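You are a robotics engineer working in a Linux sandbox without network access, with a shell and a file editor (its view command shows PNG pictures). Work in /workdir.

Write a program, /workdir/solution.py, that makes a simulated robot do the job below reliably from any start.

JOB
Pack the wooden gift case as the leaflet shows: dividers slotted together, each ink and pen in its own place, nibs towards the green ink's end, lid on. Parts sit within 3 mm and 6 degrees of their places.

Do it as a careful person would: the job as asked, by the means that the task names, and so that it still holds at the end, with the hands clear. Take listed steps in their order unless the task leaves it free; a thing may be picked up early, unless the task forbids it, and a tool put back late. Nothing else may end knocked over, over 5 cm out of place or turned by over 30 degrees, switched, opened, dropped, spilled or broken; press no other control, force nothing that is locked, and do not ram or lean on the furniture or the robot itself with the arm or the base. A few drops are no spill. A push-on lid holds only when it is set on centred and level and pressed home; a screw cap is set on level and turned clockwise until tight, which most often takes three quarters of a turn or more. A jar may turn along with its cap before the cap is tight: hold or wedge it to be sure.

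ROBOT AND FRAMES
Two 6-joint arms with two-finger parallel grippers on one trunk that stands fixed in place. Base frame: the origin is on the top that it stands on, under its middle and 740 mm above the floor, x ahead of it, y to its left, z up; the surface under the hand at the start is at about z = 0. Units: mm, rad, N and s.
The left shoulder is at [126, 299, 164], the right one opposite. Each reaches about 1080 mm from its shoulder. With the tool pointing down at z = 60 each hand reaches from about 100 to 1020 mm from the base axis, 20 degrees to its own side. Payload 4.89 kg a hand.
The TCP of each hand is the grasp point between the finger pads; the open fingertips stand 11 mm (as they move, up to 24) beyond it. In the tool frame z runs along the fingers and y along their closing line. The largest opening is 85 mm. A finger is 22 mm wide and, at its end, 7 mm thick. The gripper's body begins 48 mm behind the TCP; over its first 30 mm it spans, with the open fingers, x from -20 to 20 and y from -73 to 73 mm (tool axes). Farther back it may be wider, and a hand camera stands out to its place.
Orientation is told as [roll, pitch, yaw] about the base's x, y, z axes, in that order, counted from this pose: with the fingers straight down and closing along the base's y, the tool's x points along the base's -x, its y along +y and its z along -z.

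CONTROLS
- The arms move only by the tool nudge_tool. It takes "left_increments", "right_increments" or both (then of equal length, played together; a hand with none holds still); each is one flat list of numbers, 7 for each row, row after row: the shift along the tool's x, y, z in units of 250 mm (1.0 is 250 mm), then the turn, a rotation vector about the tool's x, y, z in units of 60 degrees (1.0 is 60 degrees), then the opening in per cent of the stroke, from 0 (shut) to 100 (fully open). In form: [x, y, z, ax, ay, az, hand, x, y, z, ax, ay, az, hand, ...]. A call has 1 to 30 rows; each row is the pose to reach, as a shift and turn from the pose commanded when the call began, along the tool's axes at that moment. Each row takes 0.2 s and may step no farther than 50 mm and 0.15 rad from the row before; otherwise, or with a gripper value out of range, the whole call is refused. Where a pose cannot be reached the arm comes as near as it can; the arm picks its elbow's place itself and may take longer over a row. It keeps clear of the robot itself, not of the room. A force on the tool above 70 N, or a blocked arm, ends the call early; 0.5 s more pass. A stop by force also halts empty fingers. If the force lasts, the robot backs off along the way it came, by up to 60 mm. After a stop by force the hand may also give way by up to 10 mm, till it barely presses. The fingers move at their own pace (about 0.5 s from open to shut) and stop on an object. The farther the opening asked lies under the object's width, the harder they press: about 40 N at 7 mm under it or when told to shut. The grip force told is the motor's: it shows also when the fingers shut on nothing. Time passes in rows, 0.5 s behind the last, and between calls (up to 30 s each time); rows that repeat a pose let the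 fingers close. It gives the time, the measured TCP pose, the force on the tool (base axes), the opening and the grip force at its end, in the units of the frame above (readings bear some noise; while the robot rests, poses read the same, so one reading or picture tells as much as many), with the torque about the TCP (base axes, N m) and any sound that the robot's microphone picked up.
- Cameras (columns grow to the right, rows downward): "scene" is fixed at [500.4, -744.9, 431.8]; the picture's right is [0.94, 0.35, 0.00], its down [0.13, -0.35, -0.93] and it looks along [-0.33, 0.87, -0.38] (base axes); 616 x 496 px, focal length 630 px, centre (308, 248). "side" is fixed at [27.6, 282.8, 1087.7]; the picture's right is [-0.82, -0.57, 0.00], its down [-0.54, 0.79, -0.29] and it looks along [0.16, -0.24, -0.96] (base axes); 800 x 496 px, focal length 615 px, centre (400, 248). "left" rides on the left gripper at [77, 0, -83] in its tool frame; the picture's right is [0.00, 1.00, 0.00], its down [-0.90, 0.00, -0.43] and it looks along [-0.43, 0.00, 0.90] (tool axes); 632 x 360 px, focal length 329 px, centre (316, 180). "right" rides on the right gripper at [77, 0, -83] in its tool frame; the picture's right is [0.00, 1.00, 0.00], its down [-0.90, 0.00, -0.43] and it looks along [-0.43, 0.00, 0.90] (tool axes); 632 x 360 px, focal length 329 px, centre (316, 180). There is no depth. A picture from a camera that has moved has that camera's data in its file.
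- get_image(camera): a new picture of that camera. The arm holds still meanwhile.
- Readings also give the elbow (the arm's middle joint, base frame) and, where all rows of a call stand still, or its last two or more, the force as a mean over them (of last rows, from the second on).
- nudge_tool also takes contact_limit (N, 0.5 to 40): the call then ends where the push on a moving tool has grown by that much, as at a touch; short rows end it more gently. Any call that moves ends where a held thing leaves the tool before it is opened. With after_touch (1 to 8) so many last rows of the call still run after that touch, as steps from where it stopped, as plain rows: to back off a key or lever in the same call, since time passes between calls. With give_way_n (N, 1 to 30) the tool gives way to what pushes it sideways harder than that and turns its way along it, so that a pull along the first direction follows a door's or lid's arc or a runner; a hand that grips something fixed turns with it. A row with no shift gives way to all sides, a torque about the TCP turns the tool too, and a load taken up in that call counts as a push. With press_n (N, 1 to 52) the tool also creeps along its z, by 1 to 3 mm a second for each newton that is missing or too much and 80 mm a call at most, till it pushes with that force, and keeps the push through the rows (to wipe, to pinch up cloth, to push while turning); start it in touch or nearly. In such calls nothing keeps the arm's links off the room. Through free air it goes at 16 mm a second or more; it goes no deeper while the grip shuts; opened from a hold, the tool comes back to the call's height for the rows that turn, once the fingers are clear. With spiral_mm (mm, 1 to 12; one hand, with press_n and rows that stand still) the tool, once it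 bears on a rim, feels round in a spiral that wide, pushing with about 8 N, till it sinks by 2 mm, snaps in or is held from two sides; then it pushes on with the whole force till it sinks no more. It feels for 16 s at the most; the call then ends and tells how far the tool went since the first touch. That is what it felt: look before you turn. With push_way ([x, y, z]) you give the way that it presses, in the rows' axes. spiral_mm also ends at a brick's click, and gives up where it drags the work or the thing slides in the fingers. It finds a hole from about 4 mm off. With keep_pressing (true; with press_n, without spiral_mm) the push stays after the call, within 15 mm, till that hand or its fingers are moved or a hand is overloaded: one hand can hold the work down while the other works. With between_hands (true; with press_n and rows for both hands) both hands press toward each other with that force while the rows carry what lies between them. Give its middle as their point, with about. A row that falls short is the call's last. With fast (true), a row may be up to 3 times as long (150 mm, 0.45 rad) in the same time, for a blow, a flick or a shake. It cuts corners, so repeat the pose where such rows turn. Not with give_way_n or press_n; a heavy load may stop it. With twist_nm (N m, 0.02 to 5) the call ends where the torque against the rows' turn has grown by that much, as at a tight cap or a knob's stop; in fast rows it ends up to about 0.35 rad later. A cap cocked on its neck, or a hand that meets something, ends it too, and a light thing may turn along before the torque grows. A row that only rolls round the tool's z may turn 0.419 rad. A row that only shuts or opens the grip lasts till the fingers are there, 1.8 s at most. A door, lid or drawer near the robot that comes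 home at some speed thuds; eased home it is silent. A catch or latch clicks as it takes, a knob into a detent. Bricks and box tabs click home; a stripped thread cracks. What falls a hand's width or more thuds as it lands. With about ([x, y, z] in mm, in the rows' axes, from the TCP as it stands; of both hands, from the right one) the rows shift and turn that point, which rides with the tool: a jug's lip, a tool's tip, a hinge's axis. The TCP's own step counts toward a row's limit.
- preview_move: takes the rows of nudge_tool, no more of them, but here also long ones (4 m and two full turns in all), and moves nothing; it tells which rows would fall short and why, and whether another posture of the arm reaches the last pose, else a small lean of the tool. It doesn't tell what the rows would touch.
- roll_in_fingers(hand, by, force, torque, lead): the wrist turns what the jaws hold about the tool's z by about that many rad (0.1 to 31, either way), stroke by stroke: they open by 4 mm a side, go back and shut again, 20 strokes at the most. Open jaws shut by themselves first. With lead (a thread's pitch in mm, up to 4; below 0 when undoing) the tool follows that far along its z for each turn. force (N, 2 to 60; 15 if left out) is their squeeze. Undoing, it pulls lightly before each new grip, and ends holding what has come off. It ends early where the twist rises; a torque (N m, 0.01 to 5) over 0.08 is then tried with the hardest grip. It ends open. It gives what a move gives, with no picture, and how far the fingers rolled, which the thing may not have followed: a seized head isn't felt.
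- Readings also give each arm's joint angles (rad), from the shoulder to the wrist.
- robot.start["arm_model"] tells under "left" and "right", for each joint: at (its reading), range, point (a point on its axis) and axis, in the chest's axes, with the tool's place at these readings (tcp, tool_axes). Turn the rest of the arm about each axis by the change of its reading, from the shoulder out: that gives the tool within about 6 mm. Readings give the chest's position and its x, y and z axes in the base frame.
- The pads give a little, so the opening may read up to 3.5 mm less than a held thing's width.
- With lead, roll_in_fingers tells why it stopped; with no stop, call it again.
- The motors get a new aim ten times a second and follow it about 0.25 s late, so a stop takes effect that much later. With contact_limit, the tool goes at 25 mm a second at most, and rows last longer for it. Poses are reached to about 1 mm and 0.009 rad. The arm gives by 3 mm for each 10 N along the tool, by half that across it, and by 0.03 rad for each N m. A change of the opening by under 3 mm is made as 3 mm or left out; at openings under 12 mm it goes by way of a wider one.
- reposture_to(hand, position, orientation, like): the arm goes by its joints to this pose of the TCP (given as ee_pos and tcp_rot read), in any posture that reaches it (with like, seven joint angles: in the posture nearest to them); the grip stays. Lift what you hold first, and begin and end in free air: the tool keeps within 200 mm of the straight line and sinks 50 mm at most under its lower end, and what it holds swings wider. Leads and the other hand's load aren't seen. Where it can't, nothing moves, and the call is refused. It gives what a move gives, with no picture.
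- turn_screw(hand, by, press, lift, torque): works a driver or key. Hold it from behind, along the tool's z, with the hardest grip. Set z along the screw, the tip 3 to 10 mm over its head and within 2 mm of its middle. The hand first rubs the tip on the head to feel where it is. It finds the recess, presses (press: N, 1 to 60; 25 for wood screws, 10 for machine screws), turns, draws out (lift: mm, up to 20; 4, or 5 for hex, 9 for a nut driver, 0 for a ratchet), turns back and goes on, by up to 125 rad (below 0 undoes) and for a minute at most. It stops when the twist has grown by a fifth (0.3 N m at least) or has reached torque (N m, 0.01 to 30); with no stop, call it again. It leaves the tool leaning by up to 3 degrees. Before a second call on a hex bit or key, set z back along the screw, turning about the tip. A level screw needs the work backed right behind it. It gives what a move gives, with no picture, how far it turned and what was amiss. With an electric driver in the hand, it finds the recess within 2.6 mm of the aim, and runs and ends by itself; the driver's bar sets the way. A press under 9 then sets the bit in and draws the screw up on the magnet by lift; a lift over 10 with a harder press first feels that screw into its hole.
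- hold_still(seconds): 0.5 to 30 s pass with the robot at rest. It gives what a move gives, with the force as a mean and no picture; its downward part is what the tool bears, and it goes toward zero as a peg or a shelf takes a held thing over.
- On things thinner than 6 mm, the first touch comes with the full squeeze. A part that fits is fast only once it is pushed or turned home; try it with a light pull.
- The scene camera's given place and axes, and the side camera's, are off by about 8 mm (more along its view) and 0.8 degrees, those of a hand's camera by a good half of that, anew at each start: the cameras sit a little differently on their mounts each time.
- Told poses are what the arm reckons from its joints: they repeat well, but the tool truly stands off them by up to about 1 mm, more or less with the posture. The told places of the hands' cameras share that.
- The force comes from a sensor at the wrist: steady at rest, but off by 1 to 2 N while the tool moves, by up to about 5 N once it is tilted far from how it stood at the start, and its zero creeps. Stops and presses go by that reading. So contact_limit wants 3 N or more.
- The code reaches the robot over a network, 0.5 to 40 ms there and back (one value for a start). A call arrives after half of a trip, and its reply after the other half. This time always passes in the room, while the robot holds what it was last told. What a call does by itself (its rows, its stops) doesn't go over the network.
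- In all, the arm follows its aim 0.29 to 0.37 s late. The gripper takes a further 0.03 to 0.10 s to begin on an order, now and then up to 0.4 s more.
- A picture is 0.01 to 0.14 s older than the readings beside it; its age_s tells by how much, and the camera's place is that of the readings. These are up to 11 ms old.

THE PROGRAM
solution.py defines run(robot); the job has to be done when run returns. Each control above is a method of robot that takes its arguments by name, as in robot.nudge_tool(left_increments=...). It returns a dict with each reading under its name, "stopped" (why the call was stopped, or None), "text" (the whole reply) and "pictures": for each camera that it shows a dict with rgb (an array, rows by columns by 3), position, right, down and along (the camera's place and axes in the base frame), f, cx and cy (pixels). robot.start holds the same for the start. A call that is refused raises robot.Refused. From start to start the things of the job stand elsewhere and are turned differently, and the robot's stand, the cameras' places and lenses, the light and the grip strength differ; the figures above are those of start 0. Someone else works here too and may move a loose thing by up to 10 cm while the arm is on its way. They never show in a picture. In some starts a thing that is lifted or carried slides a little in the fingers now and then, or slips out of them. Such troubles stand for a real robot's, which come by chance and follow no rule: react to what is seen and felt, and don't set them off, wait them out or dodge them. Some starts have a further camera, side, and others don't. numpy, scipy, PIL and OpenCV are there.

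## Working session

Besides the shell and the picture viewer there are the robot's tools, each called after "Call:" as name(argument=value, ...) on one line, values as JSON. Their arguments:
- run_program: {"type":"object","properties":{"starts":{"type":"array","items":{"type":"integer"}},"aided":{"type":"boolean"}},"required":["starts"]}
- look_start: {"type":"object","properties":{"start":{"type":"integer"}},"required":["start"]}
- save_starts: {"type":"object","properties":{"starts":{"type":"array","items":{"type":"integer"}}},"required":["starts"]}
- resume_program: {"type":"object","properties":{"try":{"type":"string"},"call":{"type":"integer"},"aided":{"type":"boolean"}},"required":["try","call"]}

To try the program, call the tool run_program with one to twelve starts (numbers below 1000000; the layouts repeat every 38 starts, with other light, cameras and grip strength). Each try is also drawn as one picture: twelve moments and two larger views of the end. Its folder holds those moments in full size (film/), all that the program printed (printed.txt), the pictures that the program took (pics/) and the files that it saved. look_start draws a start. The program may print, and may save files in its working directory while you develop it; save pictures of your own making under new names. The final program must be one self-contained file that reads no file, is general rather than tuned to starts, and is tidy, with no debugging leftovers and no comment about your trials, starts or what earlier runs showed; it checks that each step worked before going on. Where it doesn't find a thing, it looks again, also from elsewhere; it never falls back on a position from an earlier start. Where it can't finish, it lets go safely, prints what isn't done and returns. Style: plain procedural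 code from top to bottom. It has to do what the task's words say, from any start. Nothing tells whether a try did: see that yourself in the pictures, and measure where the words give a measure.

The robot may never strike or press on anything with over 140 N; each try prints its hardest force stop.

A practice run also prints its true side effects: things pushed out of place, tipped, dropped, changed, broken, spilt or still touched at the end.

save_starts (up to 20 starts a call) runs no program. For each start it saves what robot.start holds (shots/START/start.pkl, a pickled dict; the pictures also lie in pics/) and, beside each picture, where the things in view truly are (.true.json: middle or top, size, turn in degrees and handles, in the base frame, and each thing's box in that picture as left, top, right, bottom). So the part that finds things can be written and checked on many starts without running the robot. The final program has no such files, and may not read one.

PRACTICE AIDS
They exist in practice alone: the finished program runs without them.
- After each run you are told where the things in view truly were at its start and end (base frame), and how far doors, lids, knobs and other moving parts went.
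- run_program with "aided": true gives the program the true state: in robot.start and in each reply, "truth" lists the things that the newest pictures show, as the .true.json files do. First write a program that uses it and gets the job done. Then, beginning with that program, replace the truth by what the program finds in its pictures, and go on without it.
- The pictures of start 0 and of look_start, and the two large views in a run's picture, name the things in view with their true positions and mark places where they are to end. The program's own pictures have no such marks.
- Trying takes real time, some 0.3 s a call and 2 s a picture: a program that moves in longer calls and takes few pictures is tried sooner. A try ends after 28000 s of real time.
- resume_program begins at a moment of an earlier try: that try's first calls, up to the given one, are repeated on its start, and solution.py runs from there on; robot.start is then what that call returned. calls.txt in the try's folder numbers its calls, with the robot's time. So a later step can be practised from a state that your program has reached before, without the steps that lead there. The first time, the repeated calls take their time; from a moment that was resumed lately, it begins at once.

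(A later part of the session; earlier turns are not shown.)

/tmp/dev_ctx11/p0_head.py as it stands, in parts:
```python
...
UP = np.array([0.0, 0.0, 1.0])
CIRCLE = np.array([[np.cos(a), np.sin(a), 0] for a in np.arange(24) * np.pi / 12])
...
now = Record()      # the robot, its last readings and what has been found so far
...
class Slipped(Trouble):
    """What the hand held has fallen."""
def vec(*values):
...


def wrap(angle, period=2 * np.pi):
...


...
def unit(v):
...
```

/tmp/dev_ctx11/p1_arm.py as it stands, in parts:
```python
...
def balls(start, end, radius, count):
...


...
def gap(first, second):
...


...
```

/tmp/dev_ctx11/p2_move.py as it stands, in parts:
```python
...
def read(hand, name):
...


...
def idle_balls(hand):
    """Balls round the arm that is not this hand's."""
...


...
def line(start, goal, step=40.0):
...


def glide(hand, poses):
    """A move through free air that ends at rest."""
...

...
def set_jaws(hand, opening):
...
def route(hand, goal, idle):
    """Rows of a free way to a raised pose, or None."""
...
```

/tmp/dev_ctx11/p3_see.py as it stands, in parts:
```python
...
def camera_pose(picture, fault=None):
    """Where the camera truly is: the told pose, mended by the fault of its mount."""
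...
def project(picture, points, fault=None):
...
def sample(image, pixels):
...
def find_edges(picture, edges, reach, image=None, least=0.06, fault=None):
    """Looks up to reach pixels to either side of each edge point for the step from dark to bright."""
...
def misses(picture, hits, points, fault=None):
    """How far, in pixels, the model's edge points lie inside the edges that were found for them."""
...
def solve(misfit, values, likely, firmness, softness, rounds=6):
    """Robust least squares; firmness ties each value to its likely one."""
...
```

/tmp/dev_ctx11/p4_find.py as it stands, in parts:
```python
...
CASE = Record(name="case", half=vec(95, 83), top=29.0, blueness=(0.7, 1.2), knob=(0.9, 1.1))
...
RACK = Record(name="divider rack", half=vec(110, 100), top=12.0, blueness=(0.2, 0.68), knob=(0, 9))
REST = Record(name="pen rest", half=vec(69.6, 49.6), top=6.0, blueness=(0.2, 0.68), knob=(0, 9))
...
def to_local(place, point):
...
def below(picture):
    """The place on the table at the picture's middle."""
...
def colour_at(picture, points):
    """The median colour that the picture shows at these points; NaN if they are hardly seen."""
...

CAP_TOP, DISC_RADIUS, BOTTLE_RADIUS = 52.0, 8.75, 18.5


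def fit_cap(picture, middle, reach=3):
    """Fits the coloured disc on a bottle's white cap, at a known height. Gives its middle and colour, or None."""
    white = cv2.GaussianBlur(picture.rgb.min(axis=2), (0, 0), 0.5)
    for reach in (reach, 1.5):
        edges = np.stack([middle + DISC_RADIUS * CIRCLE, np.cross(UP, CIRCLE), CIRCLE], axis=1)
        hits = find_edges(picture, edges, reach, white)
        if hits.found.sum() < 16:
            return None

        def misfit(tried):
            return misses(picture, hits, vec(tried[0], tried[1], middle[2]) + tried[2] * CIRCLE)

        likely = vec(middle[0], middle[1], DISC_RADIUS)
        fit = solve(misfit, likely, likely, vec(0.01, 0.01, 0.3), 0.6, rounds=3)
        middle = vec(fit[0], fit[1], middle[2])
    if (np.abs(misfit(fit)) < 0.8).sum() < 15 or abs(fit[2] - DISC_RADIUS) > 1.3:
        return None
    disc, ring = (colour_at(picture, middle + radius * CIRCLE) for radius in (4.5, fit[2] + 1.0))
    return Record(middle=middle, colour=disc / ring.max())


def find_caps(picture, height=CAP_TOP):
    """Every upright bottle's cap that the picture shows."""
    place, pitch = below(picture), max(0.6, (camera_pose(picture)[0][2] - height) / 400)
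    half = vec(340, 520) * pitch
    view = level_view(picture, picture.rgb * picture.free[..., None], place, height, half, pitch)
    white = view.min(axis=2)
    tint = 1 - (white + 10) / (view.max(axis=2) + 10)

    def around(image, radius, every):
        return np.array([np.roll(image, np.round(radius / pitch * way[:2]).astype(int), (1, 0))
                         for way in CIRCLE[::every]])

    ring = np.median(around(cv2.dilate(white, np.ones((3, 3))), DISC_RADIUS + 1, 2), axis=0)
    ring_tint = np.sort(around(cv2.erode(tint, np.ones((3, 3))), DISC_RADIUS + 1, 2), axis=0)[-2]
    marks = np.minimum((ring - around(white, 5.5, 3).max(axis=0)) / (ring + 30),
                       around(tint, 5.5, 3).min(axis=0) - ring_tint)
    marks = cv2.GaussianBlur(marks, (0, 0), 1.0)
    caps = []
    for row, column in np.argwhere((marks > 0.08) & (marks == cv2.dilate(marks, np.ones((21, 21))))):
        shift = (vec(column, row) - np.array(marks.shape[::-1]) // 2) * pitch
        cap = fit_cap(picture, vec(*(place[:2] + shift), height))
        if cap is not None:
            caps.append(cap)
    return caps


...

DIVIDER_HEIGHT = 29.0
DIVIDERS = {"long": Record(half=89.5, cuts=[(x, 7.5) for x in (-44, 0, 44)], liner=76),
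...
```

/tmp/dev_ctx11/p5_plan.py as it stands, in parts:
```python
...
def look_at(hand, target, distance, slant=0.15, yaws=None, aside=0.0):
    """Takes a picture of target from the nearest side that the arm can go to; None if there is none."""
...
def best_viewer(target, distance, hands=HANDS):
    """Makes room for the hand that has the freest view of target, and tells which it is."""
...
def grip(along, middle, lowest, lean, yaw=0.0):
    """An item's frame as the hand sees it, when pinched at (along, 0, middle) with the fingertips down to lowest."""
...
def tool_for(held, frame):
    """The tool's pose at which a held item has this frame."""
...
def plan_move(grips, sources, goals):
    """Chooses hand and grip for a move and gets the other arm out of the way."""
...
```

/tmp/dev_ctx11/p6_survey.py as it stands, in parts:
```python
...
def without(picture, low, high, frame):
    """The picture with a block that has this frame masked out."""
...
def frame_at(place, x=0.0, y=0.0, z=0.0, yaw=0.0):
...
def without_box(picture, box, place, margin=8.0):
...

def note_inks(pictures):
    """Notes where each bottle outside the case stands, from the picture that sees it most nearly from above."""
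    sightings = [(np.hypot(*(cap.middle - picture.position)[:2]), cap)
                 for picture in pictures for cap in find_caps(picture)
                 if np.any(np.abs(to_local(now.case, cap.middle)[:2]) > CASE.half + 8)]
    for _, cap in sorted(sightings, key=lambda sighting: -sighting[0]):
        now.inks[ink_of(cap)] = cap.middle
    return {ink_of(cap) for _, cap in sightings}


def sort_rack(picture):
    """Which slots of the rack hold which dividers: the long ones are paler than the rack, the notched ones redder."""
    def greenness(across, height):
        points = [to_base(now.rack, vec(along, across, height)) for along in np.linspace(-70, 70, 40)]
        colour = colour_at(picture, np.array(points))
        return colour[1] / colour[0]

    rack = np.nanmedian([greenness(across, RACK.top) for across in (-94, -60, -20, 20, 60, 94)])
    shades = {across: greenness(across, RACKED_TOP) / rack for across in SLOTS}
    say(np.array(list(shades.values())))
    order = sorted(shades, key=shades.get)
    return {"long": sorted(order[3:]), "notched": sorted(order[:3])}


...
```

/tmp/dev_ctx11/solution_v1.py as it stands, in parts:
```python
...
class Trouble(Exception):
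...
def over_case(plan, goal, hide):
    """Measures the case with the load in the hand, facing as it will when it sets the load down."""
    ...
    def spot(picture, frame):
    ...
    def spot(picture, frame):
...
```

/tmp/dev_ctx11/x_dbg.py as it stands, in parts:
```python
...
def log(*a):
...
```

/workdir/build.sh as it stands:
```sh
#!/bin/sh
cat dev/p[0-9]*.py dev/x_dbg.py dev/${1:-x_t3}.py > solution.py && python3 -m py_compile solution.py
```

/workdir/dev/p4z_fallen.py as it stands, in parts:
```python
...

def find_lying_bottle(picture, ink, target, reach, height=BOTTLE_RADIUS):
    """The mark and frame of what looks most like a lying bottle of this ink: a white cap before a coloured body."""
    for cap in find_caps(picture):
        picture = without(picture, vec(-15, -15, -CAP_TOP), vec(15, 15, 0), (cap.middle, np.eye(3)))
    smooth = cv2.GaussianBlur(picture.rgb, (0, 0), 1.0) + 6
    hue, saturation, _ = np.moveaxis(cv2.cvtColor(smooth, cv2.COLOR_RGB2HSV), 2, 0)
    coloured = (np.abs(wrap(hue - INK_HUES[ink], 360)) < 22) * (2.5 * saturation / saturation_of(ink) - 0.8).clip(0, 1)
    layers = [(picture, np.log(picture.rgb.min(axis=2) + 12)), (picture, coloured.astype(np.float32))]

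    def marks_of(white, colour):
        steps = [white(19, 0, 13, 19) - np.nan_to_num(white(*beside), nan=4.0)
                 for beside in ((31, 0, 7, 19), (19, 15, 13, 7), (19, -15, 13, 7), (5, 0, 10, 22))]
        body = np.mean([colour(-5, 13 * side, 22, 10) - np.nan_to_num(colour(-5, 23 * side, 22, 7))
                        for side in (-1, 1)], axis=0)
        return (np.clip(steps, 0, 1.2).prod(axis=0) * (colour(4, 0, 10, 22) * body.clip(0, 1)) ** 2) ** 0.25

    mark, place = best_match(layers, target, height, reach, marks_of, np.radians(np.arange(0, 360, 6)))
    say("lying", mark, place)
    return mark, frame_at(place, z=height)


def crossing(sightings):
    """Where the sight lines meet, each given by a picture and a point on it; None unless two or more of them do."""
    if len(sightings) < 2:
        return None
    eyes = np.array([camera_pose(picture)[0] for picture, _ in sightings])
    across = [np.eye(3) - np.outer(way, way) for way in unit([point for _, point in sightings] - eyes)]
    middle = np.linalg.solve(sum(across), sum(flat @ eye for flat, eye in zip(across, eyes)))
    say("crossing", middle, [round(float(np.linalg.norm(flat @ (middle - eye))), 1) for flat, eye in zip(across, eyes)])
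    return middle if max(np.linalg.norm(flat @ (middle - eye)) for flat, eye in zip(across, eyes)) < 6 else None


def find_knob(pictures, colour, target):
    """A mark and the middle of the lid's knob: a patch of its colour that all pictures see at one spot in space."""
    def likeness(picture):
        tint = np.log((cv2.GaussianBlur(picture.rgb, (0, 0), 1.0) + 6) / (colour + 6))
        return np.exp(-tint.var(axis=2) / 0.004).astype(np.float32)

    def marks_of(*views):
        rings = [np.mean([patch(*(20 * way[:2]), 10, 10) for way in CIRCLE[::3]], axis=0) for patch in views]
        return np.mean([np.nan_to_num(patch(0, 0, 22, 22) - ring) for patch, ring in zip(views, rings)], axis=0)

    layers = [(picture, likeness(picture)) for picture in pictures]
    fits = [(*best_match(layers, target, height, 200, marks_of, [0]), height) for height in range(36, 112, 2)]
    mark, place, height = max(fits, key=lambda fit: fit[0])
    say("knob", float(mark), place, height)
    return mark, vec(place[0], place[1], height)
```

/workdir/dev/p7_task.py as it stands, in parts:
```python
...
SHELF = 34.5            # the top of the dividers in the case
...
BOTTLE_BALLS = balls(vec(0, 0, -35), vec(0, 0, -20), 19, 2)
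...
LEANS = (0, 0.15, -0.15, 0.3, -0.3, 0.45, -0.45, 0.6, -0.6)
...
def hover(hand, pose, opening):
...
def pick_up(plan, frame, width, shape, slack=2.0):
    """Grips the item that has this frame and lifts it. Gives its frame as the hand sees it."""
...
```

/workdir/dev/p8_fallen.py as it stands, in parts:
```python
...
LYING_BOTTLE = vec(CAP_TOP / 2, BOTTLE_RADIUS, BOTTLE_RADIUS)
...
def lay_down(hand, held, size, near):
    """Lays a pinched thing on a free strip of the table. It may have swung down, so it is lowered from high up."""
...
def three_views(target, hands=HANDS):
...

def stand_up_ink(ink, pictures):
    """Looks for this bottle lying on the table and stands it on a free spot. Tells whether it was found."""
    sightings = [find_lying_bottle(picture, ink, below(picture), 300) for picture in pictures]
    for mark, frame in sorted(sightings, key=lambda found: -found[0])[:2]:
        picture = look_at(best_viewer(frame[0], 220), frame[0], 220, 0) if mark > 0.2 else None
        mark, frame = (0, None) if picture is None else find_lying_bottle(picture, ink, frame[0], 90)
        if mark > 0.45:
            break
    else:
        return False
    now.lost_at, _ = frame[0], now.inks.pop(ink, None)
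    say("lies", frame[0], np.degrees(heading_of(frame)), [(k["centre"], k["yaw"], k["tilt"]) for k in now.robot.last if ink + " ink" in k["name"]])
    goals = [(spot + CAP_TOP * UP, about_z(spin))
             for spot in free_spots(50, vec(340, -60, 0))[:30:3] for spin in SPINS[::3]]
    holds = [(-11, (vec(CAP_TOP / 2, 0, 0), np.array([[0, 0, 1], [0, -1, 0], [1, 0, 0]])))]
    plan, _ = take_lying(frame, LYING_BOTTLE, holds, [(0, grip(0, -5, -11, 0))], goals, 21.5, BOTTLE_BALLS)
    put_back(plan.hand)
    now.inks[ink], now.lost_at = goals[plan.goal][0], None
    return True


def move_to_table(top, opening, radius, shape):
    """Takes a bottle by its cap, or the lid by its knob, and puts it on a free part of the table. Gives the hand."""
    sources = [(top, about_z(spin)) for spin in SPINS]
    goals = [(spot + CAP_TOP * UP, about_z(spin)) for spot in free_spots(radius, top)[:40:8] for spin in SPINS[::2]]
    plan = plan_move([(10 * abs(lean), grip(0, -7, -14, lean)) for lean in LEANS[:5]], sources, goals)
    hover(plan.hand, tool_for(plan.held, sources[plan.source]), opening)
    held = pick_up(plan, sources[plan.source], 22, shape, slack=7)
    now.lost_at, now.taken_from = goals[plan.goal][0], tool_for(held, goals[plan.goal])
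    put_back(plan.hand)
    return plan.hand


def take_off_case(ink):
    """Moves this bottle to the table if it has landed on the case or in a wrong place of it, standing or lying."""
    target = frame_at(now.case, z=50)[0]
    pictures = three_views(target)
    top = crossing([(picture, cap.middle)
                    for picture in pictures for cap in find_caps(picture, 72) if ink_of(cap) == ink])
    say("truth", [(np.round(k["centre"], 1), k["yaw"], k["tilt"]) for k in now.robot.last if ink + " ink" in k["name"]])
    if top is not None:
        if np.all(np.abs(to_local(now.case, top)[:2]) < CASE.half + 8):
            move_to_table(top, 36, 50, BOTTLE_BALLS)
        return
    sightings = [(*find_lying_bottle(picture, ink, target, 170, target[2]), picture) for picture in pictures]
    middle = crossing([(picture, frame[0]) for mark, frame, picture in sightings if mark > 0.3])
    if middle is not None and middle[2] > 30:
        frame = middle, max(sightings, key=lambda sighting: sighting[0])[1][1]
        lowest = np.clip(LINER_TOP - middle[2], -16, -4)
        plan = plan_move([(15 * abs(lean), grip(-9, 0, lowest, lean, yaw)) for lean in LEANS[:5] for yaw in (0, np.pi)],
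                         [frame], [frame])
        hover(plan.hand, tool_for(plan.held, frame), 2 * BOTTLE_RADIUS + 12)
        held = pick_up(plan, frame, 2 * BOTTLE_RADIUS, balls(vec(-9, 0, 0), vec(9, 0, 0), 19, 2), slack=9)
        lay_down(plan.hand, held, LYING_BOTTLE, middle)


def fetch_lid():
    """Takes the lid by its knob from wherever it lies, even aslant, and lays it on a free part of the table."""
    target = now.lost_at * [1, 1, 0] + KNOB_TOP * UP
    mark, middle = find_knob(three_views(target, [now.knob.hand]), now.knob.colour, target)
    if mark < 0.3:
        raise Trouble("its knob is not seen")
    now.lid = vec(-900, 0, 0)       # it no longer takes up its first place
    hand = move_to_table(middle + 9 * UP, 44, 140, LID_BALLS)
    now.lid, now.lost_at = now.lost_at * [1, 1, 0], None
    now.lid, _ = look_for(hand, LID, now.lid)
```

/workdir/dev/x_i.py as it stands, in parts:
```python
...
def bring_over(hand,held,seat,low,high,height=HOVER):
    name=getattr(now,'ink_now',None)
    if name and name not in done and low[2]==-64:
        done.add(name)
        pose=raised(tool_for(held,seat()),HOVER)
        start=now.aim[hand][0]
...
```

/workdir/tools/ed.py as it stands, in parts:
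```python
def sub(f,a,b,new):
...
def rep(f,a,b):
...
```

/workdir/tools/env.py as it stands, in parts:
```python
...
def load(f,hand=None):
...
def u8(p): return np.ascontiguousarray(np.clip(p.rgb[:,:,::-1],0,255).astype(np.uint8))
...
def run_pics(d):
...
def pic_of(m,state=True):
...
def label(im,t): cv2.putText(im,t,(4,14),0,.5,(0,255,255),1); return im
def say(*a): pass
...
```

```bash
cd /workdir && python3 - <<'E'
import sys; sys.path.insert(0,'tools')
from ed import rep,sub
sub('p4_find.py','CAP_TOP, DISC_RADIUS, BOTTLE_RADIUS = 52.0','def find_caps(','''CAP_TOP, DISC_RADIUS, BOTTLE_RADIUS = 52.0, 8.75, 18.5
INK_HUES = {"red": 1, "orange": 24, "yellow": 49, "green": 130, "teal": 182, "blue": 228, "purple": 270, "pink": 334}


def saturation_of(ink):
    return 0.4 if ink == "pink" else 0.72


def ink_of(colour):
    """The ink whose cap has this colour, as against white; None for the brown of the lid's knob."""
    hue, saturation, value = cv2.cvtColor(colour.astype(np.float32)[None, None], cv2.COLOR_RGB2HSV)[0, 0]
    ink = min(INK_HUES, key=lambda ink: abs(wrap(hue - INK_HUES[ink], 360)) + 60 * abs(saturation - saturation_of(ink)))
    return None if ink in ("orange", "yellow") and value < 0.68 else ink


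def fit_cap(picture, middle, reach=3):
    """Fits the coloured disc on a bottle's white cap, at a known height. Gives its middle and its ink, or None."""
    white = cv2.GaussianBlur(picture.rgb.min(axis=2), (0, 0), 0.5)
    for reach in (reach, 1.5):
        edges = np.stack([middle + DISC_RADIUS * CIRCLE, np.cross(UP, CIRCLE), CIRCLE], axis=1)
        hits = find_edges(picture, edges, reach, white)
        if hits.found.sum() < 16:
            return None

        def misfit(tried):
            return misses(picture, hits, vec(tried[0], tried[1], middle[2]) + tried[2] * CIRCLE)

        likely = vec(middle[0], middle[1], DISC_RADIUS)
        fit = solve(misfit, likely, likely, vec(0.01, 0.01, 0.3), 0.6, rounds=3)
        middle = vec(fit[0], fit[1], middle[2])
    rim = sample(white, project(picture, middle + (fit[2] + vec(0.5, 1, 1.5))[:, None, None] * CIRCLE)).max(axis=0)
    white_all_round = np.divide(*np.percentile(rim[hits.visible], [25, 85]) + 1) > 0.35
    if (np.abs(misfit(fit)) < 0.8).sum() < 15 or abs(fit[2] - DISC_RADIUS) > 1.3 or not white_all_round:
        return None
    disc, ring = (colour_at(picture, middle + radius * CIRCLE) for radius in (4.5, fit[2] + 1.0))
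    return Record(middle=middle, ink=ink_of(disc / ring.max()))


''')
rep('p4_find.py','''    """Every upright bottle's cap that the picture shows."""''','''    """Every upright bottle's cap that the picture shows, but for those that are printed on the leaflet."""''')
sub('p4_find.py','''        if cap is not None:
            caps.append(cap)''','DIVIDER_HEIGHT = 29.0','''        if cap and cap.ink and gap(balls(picture.position, cap.middle * [1, 1, 0], 0, 20), now.tall_things) > 0:
            caps.append(cap)
    return caps


''')
sub('p6_survey.py','def note_inks(','def sort_rack','''def over_case(point):
    return np.all(np.abs(to_local(now.case, point)[:2]) < CASE.half + 8)


def note_inks(pictures):
    """Notes where each bottle outside the case stands, from the picture that sees it most nearly from above."""
    sightings = [(np.hypot(*(cap.middle - picture.position)[:2]), cap)
                 for picture in pictures for cap in find_caps(picture) if not over_case(cap.middle)]
    for _, cap in sorted(sightings, key=lambda sighting: -sighting[0]):
        now.inks[cap.ink] = cap.middle
    return {cap.ink for _, cap in sightings}


''')
rep('p4z_fallen.py','def find_lying_bottle(picture, ink, target, reach, height=BOTTLE_RADIUS):','def find_lying_bottle(picture, ink, target, reach, height):')
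rep('p4z_fallen.py','''    for cap in find_caps(picture):
        picture = without(picture, vec(-15, -15, -CAP_TOP), vec(15, 15, 0), (cap.middle, np.eye(3)))
''','''    for cap in find_caps(picture):
        picture = without(picture, vec(-15, -15, -CAP_TOP), vec(15, 15, 0), (cap.middle, np.eye(3)))
    picture = without_box(without_box(picture, RACK, now.rack, 0), REST, now.rest, 0)       # their wood is as orange
''')
sub('p4z_fallen.py','def crossing(','def find_knob','''def crossing(sightings):
    """The point where sight lines meet, each given by a picture and a point on it."""
    eyes = np.array([camera_pose(picture)[0] for picture, _ in sightings])
    across = [np.eye(3) - np.outer(way, way) for way in unit([point for _, point in sightings] - eyes)]
    return np.linalg.solve(sum(across), sum(flat @ eye for flat, eye in zip(across, eyes)))


''')
sub('p8_fallen.py','def stand_up_ink(','    now.lost_at, _ = frame[0]','''def sight_lying_bottle(ink, pictures, height):
    """The frame of this bottle if the pictures show it lying at about this height, measured anew from right above."""
    sightings = [find_lying_bottle(picture, ink, below(picture), 300, height) for picture in pictures]
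    for mark, frame in sorted(sightings, key=lambda found: -found[0])[:2]:
        picture = look_at(best_viewer(frame[0], 220), frame[0], 220, 0) if mark > 0.2 else None
        mark, frame = (0, None) if picture is None else find_lying_bottle(picture, ink, frame[0], 90, height)
        if mark > 0.45:
            return frame
    return None


def stand_up_ink(ink, pictures):
    """Looks for this bottle lying on the table and stands it on a free spot. Tells whether it was found."""
    frame = sight_lying_bottle(ink, pictures, BOTTLE_RADIUS)
    if frame is None:
        return False
''')
sub('p8_fallen.py','def take_off_case(','def fetch_lid','''def take_off_case(ink):
    """Moves this bottle to the table if it has landed on the case or in a wrong place of it, standing or lying."""
    height = SHELF + 14
    pictures = three_views(frame_at(now.case, z=height)[0])
    caps = [(picture, cap.middle) for picture in pictures for cap in find_caps(picture, CAP_TOP + 20) if cap.ink == ink]
    say("truth", [(np.round(k["centre"], 1), k["yaw"], k["tilt"]) for k in now.robot.last if ink + " ink" in k["name"]], crossing(caps) if len(caps) > 1 else None)
    if len(caps) > 1 and 45 < crossing(caps)[2] < 100:
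        if over_case(crossing(caps)):
            move_to_table(crossing(caps), 36, 50, BOTTLE_BALLS)
        return
    frame = sight_lying_bottle(ink, pictures, height)
    if frame is not None and over_case(frame[0]):
        grips = [(15 * abs(lean), grip(-6, 0, SHELF - height, lean, yaw)) for lean in LEANS[:5] for yaw in (0, np.pi)]
        plan = plan_move(grips, [frame], [frame])
        hover(plan.hand, tool_for(plan.held, frame), 2 * BOTTLE_RADIUS + 14)
        held = pick_up(plan, frame, 2 * BOTTLE_RADIUS, balls(vec(-9, 0, 0), vec(9, 0, 0), 19, 2), slack=12)
        lay_down(plan.hand, held, LYING_BOTTLE, frame[0])


''')
rep('p8_fallen.py','''    """Takes a bottle by its cap, or the lid by its knob, and puts it on a free part of the table. Gives the hand."""''',
 '''    """Takes a bottle by its cap, or the lid by its knob of the same size, to a free spot. Tells which hand did."""''')
E
grep -n "ink_of\|\.colour" dev/p*.py; python3 tools/final.py; sed -i 's/rng=np.random.default_rng(int(abs(robot.start\[.left_ee_pos.\]\[0\]\*10)))/rng=np.random.default_rng(1+int(abs(robot.start["left_ee_pos"][0]*10)))/' dev/x_i.py
cat > /tmp/capchk.py <<'E'
import sys; sys.path.insert(0,'/workdir/tools')
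exec(open('/workdir/tools/env.py').read())
from multiprocessing import Pool
cv2.setNumThreads(1)
def job(a):
    d,i=a; m=RUN[d][i]; p=pic_of(m); out=[]
    if not hasattr(now,'case'): now.case=RUN[d][30].state['case']
    now.tall_things=RUN[d][-1].state['tall_things']
    for c in find_caps(p):
        t=[k for k in m.truth if c.ink+' ink' in k['name']]
        if over_case(c.middle): continue
        true=bool(t) and t[0]['tilt']<10 and np.hypot(*(np.array(t[0]['centre'])-c.middle)[:2])<22
        out.append((d[-8:],m.n,c.ink,bool(true),c.middle.round().tolist()))
    return out
RUN={d:run_pics(d) for d in sorted(glob.glob('/workdir/runs/060_*'))}
jobs=[(d,i) for d in RUN for i,m in enumerate(RUN[d]) if m.tag in('set_ink','survey')]
with Pool(2) as P: R=sum(P.map(job,jobs,8),[])
print(sum(r[3] for r in R),[r for r in R if not r[3]])
old={r[:3] for r in pickle.load(open('/tmp/capstat.pk','rb')) if r[3]}
print('lost',sorted(old-{r[:3] for r in R}))
E
python3 /tmp/capchk.py
```

```text
dev/p4_find.py:222:def ink_of(colour):
dev/p4_find.py:249:    return Record(middle=middle, ink=ink_of(disc / ring.max()))
dev/p8_fallen.py:289:    mark, middle = find_knob(three_views(target, [now.knob.hand]), now.knob.colour, target)
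unused [] dups []
attrs never read []
1993 lines; 0 over 120; say 0
1068 []
lost [('start141', 547, 'yellow'), ('start150', 317, 'pink'), ('start156', 784, 'green')]
```

```bash
cd /workdir && cat >> dev/x_i.py <<'E'
_travel=travel; FR=[1]
def travel(hand,P,R):
    if now.robot.tag=='set_lid' and now.load[hand] is not None and FR and np.hypot(*(P-now.case)[:2])<10 and np.hypot(*(now.aim[hand][0]-P)[:2])>50:
        FR.pop(0); f=rng.uniform(0.2,0.95); poses=route(hand,(P,R),idle_balls(hand))
        poses=[q for a,b in zip([now.aim[hand]]+poses,poses) for q in line(a,b,20)]
        k=int(np.argmin([abs(np.hypot(*(q[0]-P)[:2])-(1-f)*300) for q in poses]))
        glide(hand,poses[:k+1])
        now.load[hand]=None; set_jaws(hand,40); now.lost_at=now.aim[hand][0]; say('DROP lid',now.lost_at,now.case)
        raise Slipped('DROPPED on purpose')
    _travel(hand,P,R)
E
sed -i "s/if name and name not in done and low\[2\]==-64:/if name and name not in done and low[2]==-64 and (done.add(name) or rng.random()<0.55):/" dev/x_i.py && ./build.sh x_i && echo ok
```

```text
ok
```

Call:
run_program(starts=[142,145,150,153,156,164], aided=true)

```text
start 142: the program ran to its end; ended at 1084 s after 764 calls; force stops 0; side effects: none; picture: runs/061_start142/film.png
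truly, at the start (base frame, mm): wooden gift case middle [264.0, -7.0, 18.0], turned 89.0 degrees; long divider middle [315.0, 250.0, 19.0], turned -90.0 degrees; long divider middle [355.0, 250.0, 19.0], turned -90.0 degrees; notched divider middle [195.0, 250.0, 19.0], turned -90.0 degrees; notched divider middle [235.0, 250.0, 19.0], turned -90.0 degrees; notched divider middle [275.0, 250.0, 19.0], turned -90.0 degrees; small red ink bottle middle [241.0, -193.0, 26.0], turned -40.0 degrees; small orange ink bottle middle [269.0, -296.0, 26.0], turned -62.0 degrees; small yellow ink bottle middle [445.0, -173.0, 26.0], turned -90.0 degrees; small green ink bottle middle [35.0, -106.0, 26.0], turned 16.0 degrees; small teal ink bottle middle [48.0, -261.0, 26.0], turned -39.0 degrees; small blue ink bottle middle [159.0, -279.0, 26.0], turned 87.0 degrees; small purple ink bottle middle [106.0, -127.0, 26.0], turned -132.0 degrees; small pink ink bottle middle [119.0, -24.0, 26.0], turned 133.0 degrees; blue gift pen middle [418.0, 290.0, 23.0], turned -90.0 degrees; red gift pen middle [460.0, 309.0, 23.0], turned -84.0 degrees
truly, at the end (base frame, mm): wooden gift case middle [262.0, -5.0, 18.0], turned 88.0 degrees; long divider middle [293.0, -6.0, 20.0], turned -92.0 degrees; long divider middle [229.0, -4.0, 20.0], turned -92.0 degrees; notched divider middle [260.0, -49.0, 20.0], turned 178.0 degrees; notched divider middle [263.0, 39.0, 20.0], turned -2.0 degrees; notched divider middle [261.0, -5.0, 20.0], turned -2.0 degrees; small red ink bottle middle [205.0, -69.0, 31.0], turned 29.0 degrees; small orange ink bottle middle [208.0, -26.0, 31.0], turned -63.0 degrees; small yellow ink bottle middle [208.0, 18.0, 31.0], turned -102.0 degrees;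 small green ink bottle middle [120.0, 28.0, 19.0], turned -130.0 degrees; small teal ink bottle middle [48.0, -261.0, 26.0], turned -39.0 degrees; small blue ink bottle middle [159.0, -279.0, 26.0], turned 87.0 degrees; small purple ink bottle middle [106.0, -127.0, 26.0], turned -132.0 degrees; small pink ink bottle middle [101.0, -27.0, 26.0], turned 135.0 degrees; blue gift pen middle [249.0, -6.0, 30.0], turned 91.0 degrees; red gift pen middle [276.0, -6.0, 30.0], turned -3.0 degrees
red ink: DROPPED on purpose
orange ink: DROPPED on purpose
green ink: DROPPED on purpose
green ink: the fingers met something on their way down
green ink: the fingers met something on their way down
green ink: the fingers met something on their way down
green ink: it lies where the hands cannot take it up
green ink: the fingers met something on their way down
green ink: the fingers met something on their way down
green ink: the fingers met something on their way down

start 145: the program ran to its end; ended at 1462 s after 1009 calls; force stops 0; side effects: none; picture: runs/061_start145/film.png
truly, at the start (base frame, mm): wooden gift case middle [305.0, 12.0, 18.0], turned -12.0 degrees; long divider middle [365.0, 250.0, 19.0], turned -90.0 degrees; long divider middle [405.0, 250.0, 19.0], turned -90.0 degrees; notched divider middle [245.0, 250.0, 19.0], turned -90.0 degrees; notched divider middle [285.0, 250.0, 19.0], turned -90.0 degrees; notched divider middle [325.0, 250.0, 19.0], turned -90.0 degrees; small red ink bottle middle [360.0, -128.0, 26.0], turned 78.0 degrees; small orange ink bottle middle [260.0, -210.0, 26.0], turned -33.0 degrees; small yellow ink bottle middle [432.0, -446.0, 26.0], turned 133.0 degrees; small green ink bottle middle [297.0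, -303.0, 26.0], turned -77.0 degrees; small teal ink bottle middle [429.0, -147.0, 26.0], turned 142.0 degrees; small blue ink bottle middle [287.0, -136.0, 26.0], turned -166.0 degrees; small purple ink bottle middle [209.0, -364.0, 26.0], turned 48.0 degrees; small pink ink bottle middle [160.0, -243.0, 26.0], turned 36.0 degrees; blue gift pen middle [468.0, 290.0, 23.0], turned -90.0 degrees; red gift pen middle [512.0, 290.0, 23.0], turned -90.0 degrees
truly, at the end (base frame, mm): wooden gift case middle [306.0, 23.0, 18.0], turned -12.0 degrees; long divider middle [313.0, 55.0, 20.0], turned -12.0 degrees; long divider middle [300.0, -8.0, 20.0], turned -12.0 degrees; notched divider middle [350.0, 14.0, 20.0], turned -102.0 degrees; notched divider middle [263.0, 32.0, 20.0], turned -102.0 degrees; notched divider middle [306.0, 23.0, 20.0], turned -102.0 degrees; small red ink bottle middle [358.0, -44.0, 31.0], turned 65.0 degrees; small orange ink bottle middle [317.0, -35.0, 31.0], turned -6.0 degrees; small yellow ink bottle middle [275.0, -26.0, 31.0], turned -157.0 degrees; small green ink bottle middle [231.0, -17.0, 31.0], turned -155.0 degrees; small teal ink bottle middle [383.0, 61.0, 31.0], turned -126.0 degrees; small blue ink bottle middle [341.0, 73.0, 31.0], turned -123.0 degrees; small purple ink bottle middle [296.0, 80.0, 31.0], turned -17.0 degrees; small pink ink bottle middle [252.0, 90.0, 31.0], turned 116.0 degrees; red gift pen middle [310.0, 35.0, 30.0], turned 75.0 degrees; window lid middle [306.0, 23.0, 56.0], turned -12.0 degrees
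yellow ink: DROPPED on purpose
green ink: DROPPED on purpose
teal ink: DROPPED on purpose
purple ink: DROPPED on purpose
purple ink: the fingers did not get hold of it
purple ink: the fingers did not get hold of it
pink ink: DROPPED on purpose
pink ink: it lies where the fingers have no room
lid: DROPPED on purpose

start 150: the program ran to its end; ended at 1451 s after 967 calls; force stops 0; side effects: none; picture: runs/061_start150/film.png
truly, at the start (base frame, mm): wooden gift case middle [417.0, -43.0, 18.0], turned -91.0 degrees; long divider middle [365.0, 200.0, 19.0], turned -90.0 degrees; long divider middle [405.0, 200.0, 19.0], turned -90.0 degrees; notched divider middle [245.0, 200.0, 19.0], turned -90.0 degrees; notched divider middle [285.0, 200.0, 19.0], turned -90.0 degrees; notched divider middle [325.0, 200.0, 19.0], turned -90.0 degrees; small red ink bottle middle [254.0, -183.0, 26.0], turned 157.0 degrees; small orange ink bottle middle [496.0, -211.0, 26.0], turned -125.0 degrees; small yellow ink bottle middle [165.0, -96.0, 26.0], turned -10.0 degrees; small green ink bottle middle [236.0, -106.0, 26.0], turned 47.0 degrees; small teal ink bottle middle [222.0, -457.0, 26.0], turned -25.0 degrees; small blue ink bottle middle [308.0, -534.0, 26.0], turned -172.0 degrees; small purple ink bottle middle [200.0, 33.0, 26.0], turned 106.0 degrees; small pink ink bottle middle [429.0, -298.0, 26.0], turned 17.0 degrees; blue gift pen middle [468.0, 240.0, 23.0], turned -90.0 degrees; red gift pen middle [512.0, 240.0, 23.0], turned -90.0 degrees
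truly, at the end (base frame, mm): wooden gift case middle [418.0, -43.0, 18.0], turned -90.0 degrees; long divider middle [450.0, -43.0, 20.0], turned -90.0 degrees; long divider middle [386.0, -42.0, 20.0], turned -90.0 degrees; notched divider middle [419.0, -87.0, 20.0], turned 0.0 degrees; notched divider middle [418.0, 2.0, 20.0], turned 0.0 degrees; notched divider middle [418.0, -43.0, 20.0], turned 0.0 degrees; small red ink bottle middle [365.0, -109.0, 31.0], turned 54.0 degrees; small orange ink bottle middle [363.0, -65.0, 31.0], turned -158.0 degrees; small yellow ink bottle middle [365.0, -20.0, 31.0], turned -20.0 degrees; small green ink bottle middle [365.0, 25.0, 31.0], turned -35.0 degrees; small teal ink bottle middle [472.0, -108.0, 31.0], turned -175.0 degrees; small blue ink bottle middle [472.0, -65.0, 31.0], turned 61.0 degrees; small purple ink bottle middle [230.0, 71.0, 18.0], turned -84.0 degrees; small pink ink bottle middle [429.0, -298.0, 26.0], turned 17.0 degrees; blue gift pen middle [402.0, -43.0, 30.0], turned 177.0 degrees; red gift pen middle [434.0, -43.0, 30.0], turned 5.0 degrees
red ink: it slipped out of the fingers
orange ink: DROPPED on purpose
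green ink: DROPPED on purpose
blue ink: DROPPED on purpose
purple ink: DROPPED on purpose
purple ink: the fingers met something on their way down
purple ink: the fingers met something on their way down
purple ink: the fingers met something on their way down
purple ink: the fingers met something on their way down
purple ink: the fingers met something on their way down
purple ink: the fingers met something on their way down
purple ink: the fingers met something on their way down

start 153: the program ran to its end; ended at 1202 s after 845 calls; force stops 0; side effects: none; picture: runs/061_start153/film.png
truly, at the start (base frame, mm): wooden gift case middle [326.0, -122.0, 18.0], turned 3.0 degrees; long divider middle [365.0, 100.0, 19.0], turned -90.0 degrees; long divider middle [405.0, 100.0, 19.0], turned -90.0 degrees; notched divider middle [245.0, 100.0, 19.0], turned -90.0 degrees; notched divider middle [285.0, 100.0, 19.0], turned -90.0 degrees; notched divider middle [325.0, 100.0, 19.0], turned -90.0 degrees; small red ink bottle middle [173.0, -253.0, 26.0], turned 141.0 degrees; small orange ink bottle middle [321.0, -553.0, 26.0], turned 155.0 degrees; small yellow ink bottle middle [488.0, -148.0, 26.0], turned 112.0 degrees; small green ink bottle middle [179.0, -332.0, 26.0], turned 2.0 degrees; small teal ink bottle middle [517.0, -251.0, 26.0], turned -30.0 degrees; small blue ink bottle middle [134.0, -547.0, 26.0], turned -137.0 degrees; small purple ink bottle middle [282.0, -330.0, 26.0], turned 125.0 degrees; small pink ink bottle middle [176.0, -91.0, 26.0], turned -74.0 degrees; blue gift pen middle [468.0, 140.0, 23.0], turned -90.0 degrees; red gift pen middle [512.0, 140.0, 23.0], turned -90.0 degrees
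truly, at the end (base frame, mm): wooden gift case middle [328.0, -113.0, 18.0], turned 4.0 degrees; long divider middle [331.0, -145.0, 20.0], turned 4.0 degrees; long divider middle [326.0, -81.0, 20.0], turned 4.0 degrees; notched divider middle [285.0, -117.0, 20.0], turned -86.0 degrees; notched divider middle [372.0, -109.0, 20.0], turned -86.0 degrees; notched divider middle [329.0, -114.0, 20.0], turned -86.0 degrees; small red ink bottle middle [259.0, -64.0, 31.0], turned 89.0 degrees; small orange ink bottle middle [303.0, -61.0, 31.0], turned -101.0 degrees; small yellow ink bottle middle [347.0, -57.0, 31.0], turned 136.0 degrees; small green ink bottle middle [390.0, -54.0, 31.0], turned 165.0 degrees; small teal ink bottle middle [266.0, -171.0, 31.0], turned -7.0 degrees; small blue ink bottle middle [310.0, -168.0, 31.0], turned 39.0 degrees; small purple ink bottle middle [354.0, -166.0, 31.0], turned -171.0 degrees; small pink ink bottle middle [399.0, -162.0, 31.0], turned 157.0 degrees; blue gift pen middle [325.0, -105.0, 33.0], turned -34.0 degrees; red gift pen middle [328.0, -127.0, 30.0], turned 17.0 degrees
red ink: DROPPED on purpose
teal ink: DROPPED on purpose
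blue ink: DROPPED on purpose
pink ink: DROPPED on purpose
lid: a pen is not seen in its notches
lid: a pen is not seen in its notches
lid: a pen is not seen in its notches
lid: a pen is not seen in its notches
lid: a pen is not seen in its notches
lid: a pen is not seen in its notches
lid: a pen is not seen in its notches
lid: a pen is not seen in its notches

start 156: the program ran to its end; ended at 1339 s after 882 calls; force stops 0; side effects: none; picture: runs/061_start156/film.png
truly, at the start (base frame, mm): wooden gift case middle [333.0, 62.0, 18.0], turned 168.0 degrees; long divider middle [365.0, 300.0, 19.0], turned -90.0 degrees; long divider middle [405.0, 300.0, 19.0], turned -90.0 degrees; notched divider middle [245.0, 300.0, 19.0], turned -90.0 degrees; notched divider middle [285.0, 300.0, 19.0], turned -90.0 degrees; notched divider middle [325.0, 300.0, 19.0], turned -90.0 degrees; small red ink bottle middle [159.0, -282.0, 26.0], turned 85.0 degrees; small orange ink bottle middle [236.0, -253.0, 26.0], turned -107.0 degrees; small yellow ink bottle middle [429.0, -415.0, 26.0], turned 67.0 degrees; small green ink bottle middle [318.0, -130.0, 26.0], turned -13.0 degrees; small teal ink bottle middle [229.0, -474.0, 26.0], turned -154.0 degrees; small blue ink bottle middle [153.0, -3.0, 26.0], turned 177.0 degrees; small purple ink bottle middle [475.0, -80.0, 26.0], turned -11.0 degrees; small pink ink bottle middle [235.0, -344.0, 26.0], turned -174.0 degrees; blue gift pen middle [468.0, 340.0, 23.0], turned -90.0 degrees; red gift pen middle [512.0, 340.0, 23.0], turned -90.0 degrees
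truly, at the end (base frame, mm): wooden gift case middle [329.0, 65.0, 18.0], turned 167.0 degrees; long divider middle [336.0, 96.0, 20.0], turned 167.0 degrees; long divider middle [322.0, 34.0, 20.0], turned 167.0 degrees; notched divider middle [372.0, 55.0, 20.0], turned 77.0 degrees; notched divider middle [286.0, 75.0, 20.0], turned -103.0 degrees; notched divider middle [329.0, 65.0, 20.0], turned 77.0 degrees; small red ink bottle middle [381.0, 0.0, 31.0], turned -113.0 degrees; small orange ink bottle middle [339.0, 7.0, 31.0], turned -128.0 degrees; small yellow ink bottle middle [297.0, 18.0, 31.0], turned 133.0 degrees; small green ink bottle middle [253.0, 27.0, 31.0], turned 65.0 degrees; small teal ink bottle middle [406.0, 102.0, 31.0], turned -115.0 degrees; small blue ink bottle middle [364.0, 112.0, 31.0], turned 63.0 degrees; small purple ink bottle middle [321.0, 122.0, 31.0], turned 15.0 degrees; small pink ink bottle middle [278.0, 133.0, 31.0], turned 99.0 degrees; blue gift pen middle [327.0, 52.0, 30.0], turned -103.0 degrees; red gift pen middle [332.0, 77.0, 30.0], turned 177.0 degrees
red ink: DROPPED on purpose
orange ink: DROPPED on purpose
green ink: DROPPED on purpose
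teal ink: DROPPED on purpose
pink ink: DROPPED on purpose
lid: DROPPED on purpose

start 164: the program ran to its end; ended at 1525 s after 1109 calls; force stops 0; side effects: none; picture: runs/061_start164/film.png
truly, at the start (base frame, mm): wooden gift case middle [333.0, 127.0, 18.0], turned -79.0 degrees; long divider middle [365.0, 400.0, 19.0], turned -90.0 degrees; long divider middle [405.0, 400.0, 19.0], turned -90.0 degrees; notched divider middle [245.0, 400.0, 19.0], turned -90.0 degrees; notched divider middle [285.0, 400.0, 19.0], turned -90.0 degrees; notched divider middle [325.0, 400.0, 19.0], turned -90.0 degrees; small red ink bottle middle [449.0, -91.0, 26.0], turned -19.0 degrees; small orange ink bottle middle [158.0, -197.0, 26.0], turned 159.0 degrees; small yellow ink bottle middle [196.0, -52.0, 26.0], turned -160.0 degrees; small green ink bottle middle [122.0, 134.0, 26.0], turned -8.0 degrees; small teal ink bottle middle [183.0, 46.0, 26.0], turned -60.0 degrees; small blue ink bottle middle [336.0, -123.0, 26.0], turned -21.0 degrees; small purple ink bottle middle [413.0, -19.0, 26.0], turned -79.0 degrees; small pink ink bottle middle [470.0, 128.0, 26.0], turned -91.0 degrees; blue gift pen middle [468.0, 440.0, 23.0], turned -90.0 degrees; red gift pen middle [512.0, 440.0, 23.0], turned -90.0 degrees
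truly, at the end (base frame, mm): wooden gift case middle [319.0, 131.0, 18.0], turned -80.0 degrees; long divider middle [350.0, 137.0, 20.0], turned 100.0 degrees; long divider middle [288.0, 125.0, 20.0], turned 100.0 degrees; notched divider middle [327.0, 88.0, 20.0], turned -170.0 degrees; notched divider middle [311.0, 175.0, 20.0], turned 10.0 degrees; notched divider middle [319.0, 132.0, 20.0], turned -170.0 degrees; small red ink bottle middle [376.0, 119.0, 33.0], turned 18.0 degrees; small orange ink bottle middle [158.0, -197.0, 26.0], turned 159.0 degrees; small yellow ink bottle middle [196.0, -52.0, 26.0], turned -160.0 degrees; small green ink bottle middle [122.0, 134.0, 26.0], turned -8.0 degrees; small teal ink bottle middle [183.0, 46.0, 26.0], turned -60.0 degrees; small blue ink bottle middle [336.0, -123.0, 26.0], turned -21.0 degrees; small purple ink bottle middle [413.0, -19.0, 26.0], turned -79.0 degrees; small pink ink bottle middle [470.0, 128.0, 26.0], turned -91.0 degrees; blue gift pen middle [306.0, 128.0, 30.0], turned 106.0 degrees; red gift pen middle [332.0, 133.0, 30.0], turned 78.0 degrees
notched divider 1: it slipped out of the fingers
notched divider 1: it lies where the fingers have no room
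red ink: DROPPED on purpose
red ink: it was not found
red ink: it was not found
red ink: it was not found
red ink: it was not found
red ink: it was not found
red ink: it was not found
red ink: it was not found
```

```bash
cd /workdir; for s in 142 150 164; do echo == $s; tac runs/061_start$s/log.txt | awk '{print} /\] DROP /{exit}' | tac | grep -v -E "STEP|\] cap |\] case " | cut -c1-170 | head -34; done
```

```text
== 142
[575 837s] DROP green ink 12 [ 19.59  43.48 145.2 ]
[575 837s] TROUBLE green ink DROPPED on purpose
[588 850s] truth [(array([120.,  28.,  19.]), -130.0, 90)] None
[588 850s] lying 0.60477424 [128.77  28.34   5.45]
[588 850s] lying 0.5109758 [135.43  23.12   5.45]
[588 850s] lying 0.5431459 [125.01  30.41   5.55]
[591 857s] lying 0.5811123 [120.41  30.9    5.45]
[594 859s] lying 0.69855016 [118.26  28.18   5.45]
[597 863s] lying 0.6439929 [121.5   29.08   5.45]
[597 863s] lies [121.5   29.08  18.5 ] -48.0 [([120.0, 28.0, 19.0], -130.0, 90)]
[597 863s] take left 16.18 0.86 0.15 0.6 0.0
[603 874s] TROUBLE green ink the fingers met something on their way down
[617 890s] truth [(array([120.,  28.,  19.]), -130.0, 90)] None
[617 890s] lying 0.6913328 [128.79  31.06   5.45]
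[617 890s] lying 0.5959167 [122.41  23.02   5.45]
[617 890s] lying 0.37135735 [144.4   41.48   5.03]
[620 897s] lying 0.5131262 [120.32  31.51   5.45]
[623 899s] lying 0.3882889 [120.63  28.34   5.45]
[626 903s] lying 0.71198833 [120.63  28.34   5.45]
[626 903s] lies [120.63  28.34  18.5 ] -48.0 [([120.0, 28.0, 19.0], -130.0, 90)]
[626 903s] take left 14.69 0.86 1.75 0.6 0.0
[630 909s] TROUBLE green ink the fingers met something on their way down
[644 924s] truth [(array([120.,  28.,  19.]), -130.0, 90)] None
[644 924s] lying 0.6920024 [128.27  29.76   5.55]
[644 924s] lying 0.5788075 [121.91  23.41   5.45]
[644 924s] lying 0.36329487 [144.89  41.5    5.03]
[647 932s] lying 0.48131457 [120.91  31.21   5.45]
[650 934s] lying 0.38603446 [120.06  28.43   5.45]
[653 937s] lying 0.7025008 [120.06  28.43   5.55]
[653 937s] lies [120.06  28.43  18.5 ] -42.0 [([120.0, 28.0, 19.0], -130.0, 90)]
[653 937s] take left 13.54 0.86 1.75 0.6 0.0
[657 944s] TROUBLE green ink the fingers met something on their way down
[671 959s] truth [(array([120.,  28.,  19.]), -130.0, 90)] None
[671 959s] lying 0.71389526 [129.03  30.07   5.45]
== 150
[765 1149s] DROP purple ink 35 [ 24.81  -7.38 145.7 ]
[765 1149s] TROUBLE purple ink DROPPED on purpose
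[778 1162s] truth [(array([230.,  72.,  19.]), -82.0, 90)] None
[778 1162s] lying 0.58864254 [239.26  56.38   0.42]
[778 1162s] lying 0.2309487 [250.89  61.57   5.76]
[778 1162s] lying 0.041539125 [582.7   83.71   0.73]
[781 1170s] lying 0.52995515 [228.64  78.58   6.07]
[784 1173s] lying 0.05555913 [5.8615e+02 1.0601e+02 3.1000e-01]
[787 1178s] lying 0.48730564 [231.32  75.02   0.  ]
[790 1181s] lying 0.55690336 [228.32  73.52   0.  ]
[790 1181s] lies [228.32  73.52  18.5 ] 0.0 [([230.0, 72.0, 19.0], -82.0, 90)]
[790 1181s] take right 2.34 0.55 1.75 0.0 0.0
[795 1193s] TROUBLE purple ink the fingers met something on their way down
[810 1214s] truth [(array([230.,  71.,  18.]), -84.0, 90)] None
[810 1214s] lying 0.0006970226 [285.34  46.77   1.26]
[810 1214s] lying 0.49389473 [241.65  73.73   6.18]
[810 1214s] lying 0.008670643 [219.32  37.43   1.68]
[813 1222s] lying 0.52765286 [228.15  72.23   0.  ]
[816 1224s] lying 0.41180333 [227.84  76.61   6.07]
[819 1227s] lying 0.5779184 [229.34  72.11   0.  ]
[819 1227s] lies [229.34  72.11  18.5 ] 0.0 [([230.0, 71.0, 18.0], -84.0, 90)]
[819 1227s] take right 2.34 0.55 1.75 0.0 0.0
[823 1235s] TROUBLE purple ink the fingers met something on their way down
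[838 1256s] truth [(array([230.,  71.,  18.]), -84.0, 90)] None
[838 1256s] lying 0.0005643984 [285.02  46.01   1.26]
[838 1256s] lying 0.4874396 [242.45  74.03   6.18]
[838 1256s] lying 0.009989574 [219.98  36.13   1.78]
[841 1264s] lying 0.5355828 [228.95  72.53   0.  ]
[844 1266s] lying 0.4329589 [228.51  75.84   6.07]
[847 1269s] lying 0.5686436 [230.01  71.34   0.  ]
[847 1269s] lies [230.01  71.34  18.5 ] 0.0 [([230.0, 71.0, 18.0], -84.0, 90)]
[847 1269s] take right 2.34 0.55 1.75 0.0 0.0
[851 1277s] TROUBLE purple ink the fingers met something on their way down
[866 1298s] truth [(array([230.,  71.,  18.]), -84.0, 90)] None
== 164
[394 608s] DROP red ink 25 [-33.26   8.43 146.  ]
[394 608s] TROUBLE red ink DROPPED on purpose
[407 621s] truth [(array([376., 119.,  33.]), 18.0, 150)] None
[407 621s] lying 0.14476843 [266.76  76.56   2.72]
[407 621s] lying 0.19309524 [254.69 153.38   1.68]
[407 621s] lying 0.26380622 [283.73  89.87   1.26]
[410 627s] lying 0.3026038 [366.55 126.24   5.03]
[413 629s] lying 0.23350644 [371.5  122.99   3.87]
[416 632s] lying 0.18748873 [263.72 173.14   5.03]
[419 635s] lying 0.42902166 [267.5   80.3    0.84]
[422 639s] lying 0.3077653 [245.48 171.84   3.77]
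[440 657s] lying 0.20750573 [ 164.89 -191.4     2.51]
[440 657s] lying 0.0 [ 292.12 -673.72    0.  ]
[440 657s] lying 2.2461227e-05 [ 149.16 -228.62    2.2 ]
[440 657s] lying 0.1816347 [368.48 143.6    3.98]
[440 657s] lying 0.08539907 [317.41 127.57   2.09]
[443 666s] lying 0.025004057 [ 162.62 -170.69    5.86]
[457 680s] lying 0.62831986 [372.64 135.29   4.92]
[457 680s] lying 0.26254806 [853.98 225.29   4.5 ]
[457 680s] lying 0.15598589 [372.13 127.47   4.29]
[457 680s] lying 0.2639246 [247.92 167.92   3.98]
[460 689s] lying 0.15876794 [281.91  76.36   1.36]
[463 691s] lying 0.4154113 [264.33  67.96   2.83]
[480 706s] lying 0.0 [  35.36 -795.95    0.  ]
[480 706s] lying 0.0 [ 359.68 -616.03    0.  ]
[480 706s] lying 0.0 [ 203.4 -637.9    0. ]
[480 706s] lying 0.14165409 [370.2  132.8    3.87]
[480 706s] lying 0.16175482 [372.48 134.81   3.77]
[494 727s] lying 0.55652374 [369.32 133.38   4.92]
[494 727s] lying 0.2070253 [822.34 -22.41   2.83]
[494 727s] lying 0.19247256 [455.96 131.14   6.07]
[494 727s] lying 0.26598388 [245.39 170.79   3.87]
[497 736s] lying 0.17682952 [278.58  74.45   1.36]
[500 738s] lying 0.39372852 [264.65  69.9    2.83]
```

```bash
cd /workdir && python3 - <<'E'
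import sys,re; sys.path.insert(0,'/workdir/tools')
exec(open('/workdir/tools/env.py').read())
ims=[]
for d,key in (('142',' lies '),('150',' lies '),('164',' truth '),('153',' pens ')):
    L=open(f'/workdir/runs/061_start{d}/log.txt').read().split('\n')
    k=max(i for i,l in enumerate(L) if '] DROP ' in l)
    ns=[int(re.match(r'\[(\d+)',l).group(1)) for l in L[k:] if key in l and 'TROUBLE' not in l]
    ms=run_pics(f'/workdir/runs/061_start{d}')
    sel=[m for m in ms if m.n<=ns[0]][-3:] if d in('164',) else [m for m in ms if m.n<=ns[0]][-2:]+[m for m in ms if m.n<=ns[-1]][-1:]
    for m in sel: ims.append(label(u8(pic_of(m)),f'{d} {m.n}'))
cv2.imwrite('/workdir/view/a.png',np.vstack([np.hstack(ims[i:i+3]) for i in (0,3,6,9)]))
E
```

```text
(no output)
```

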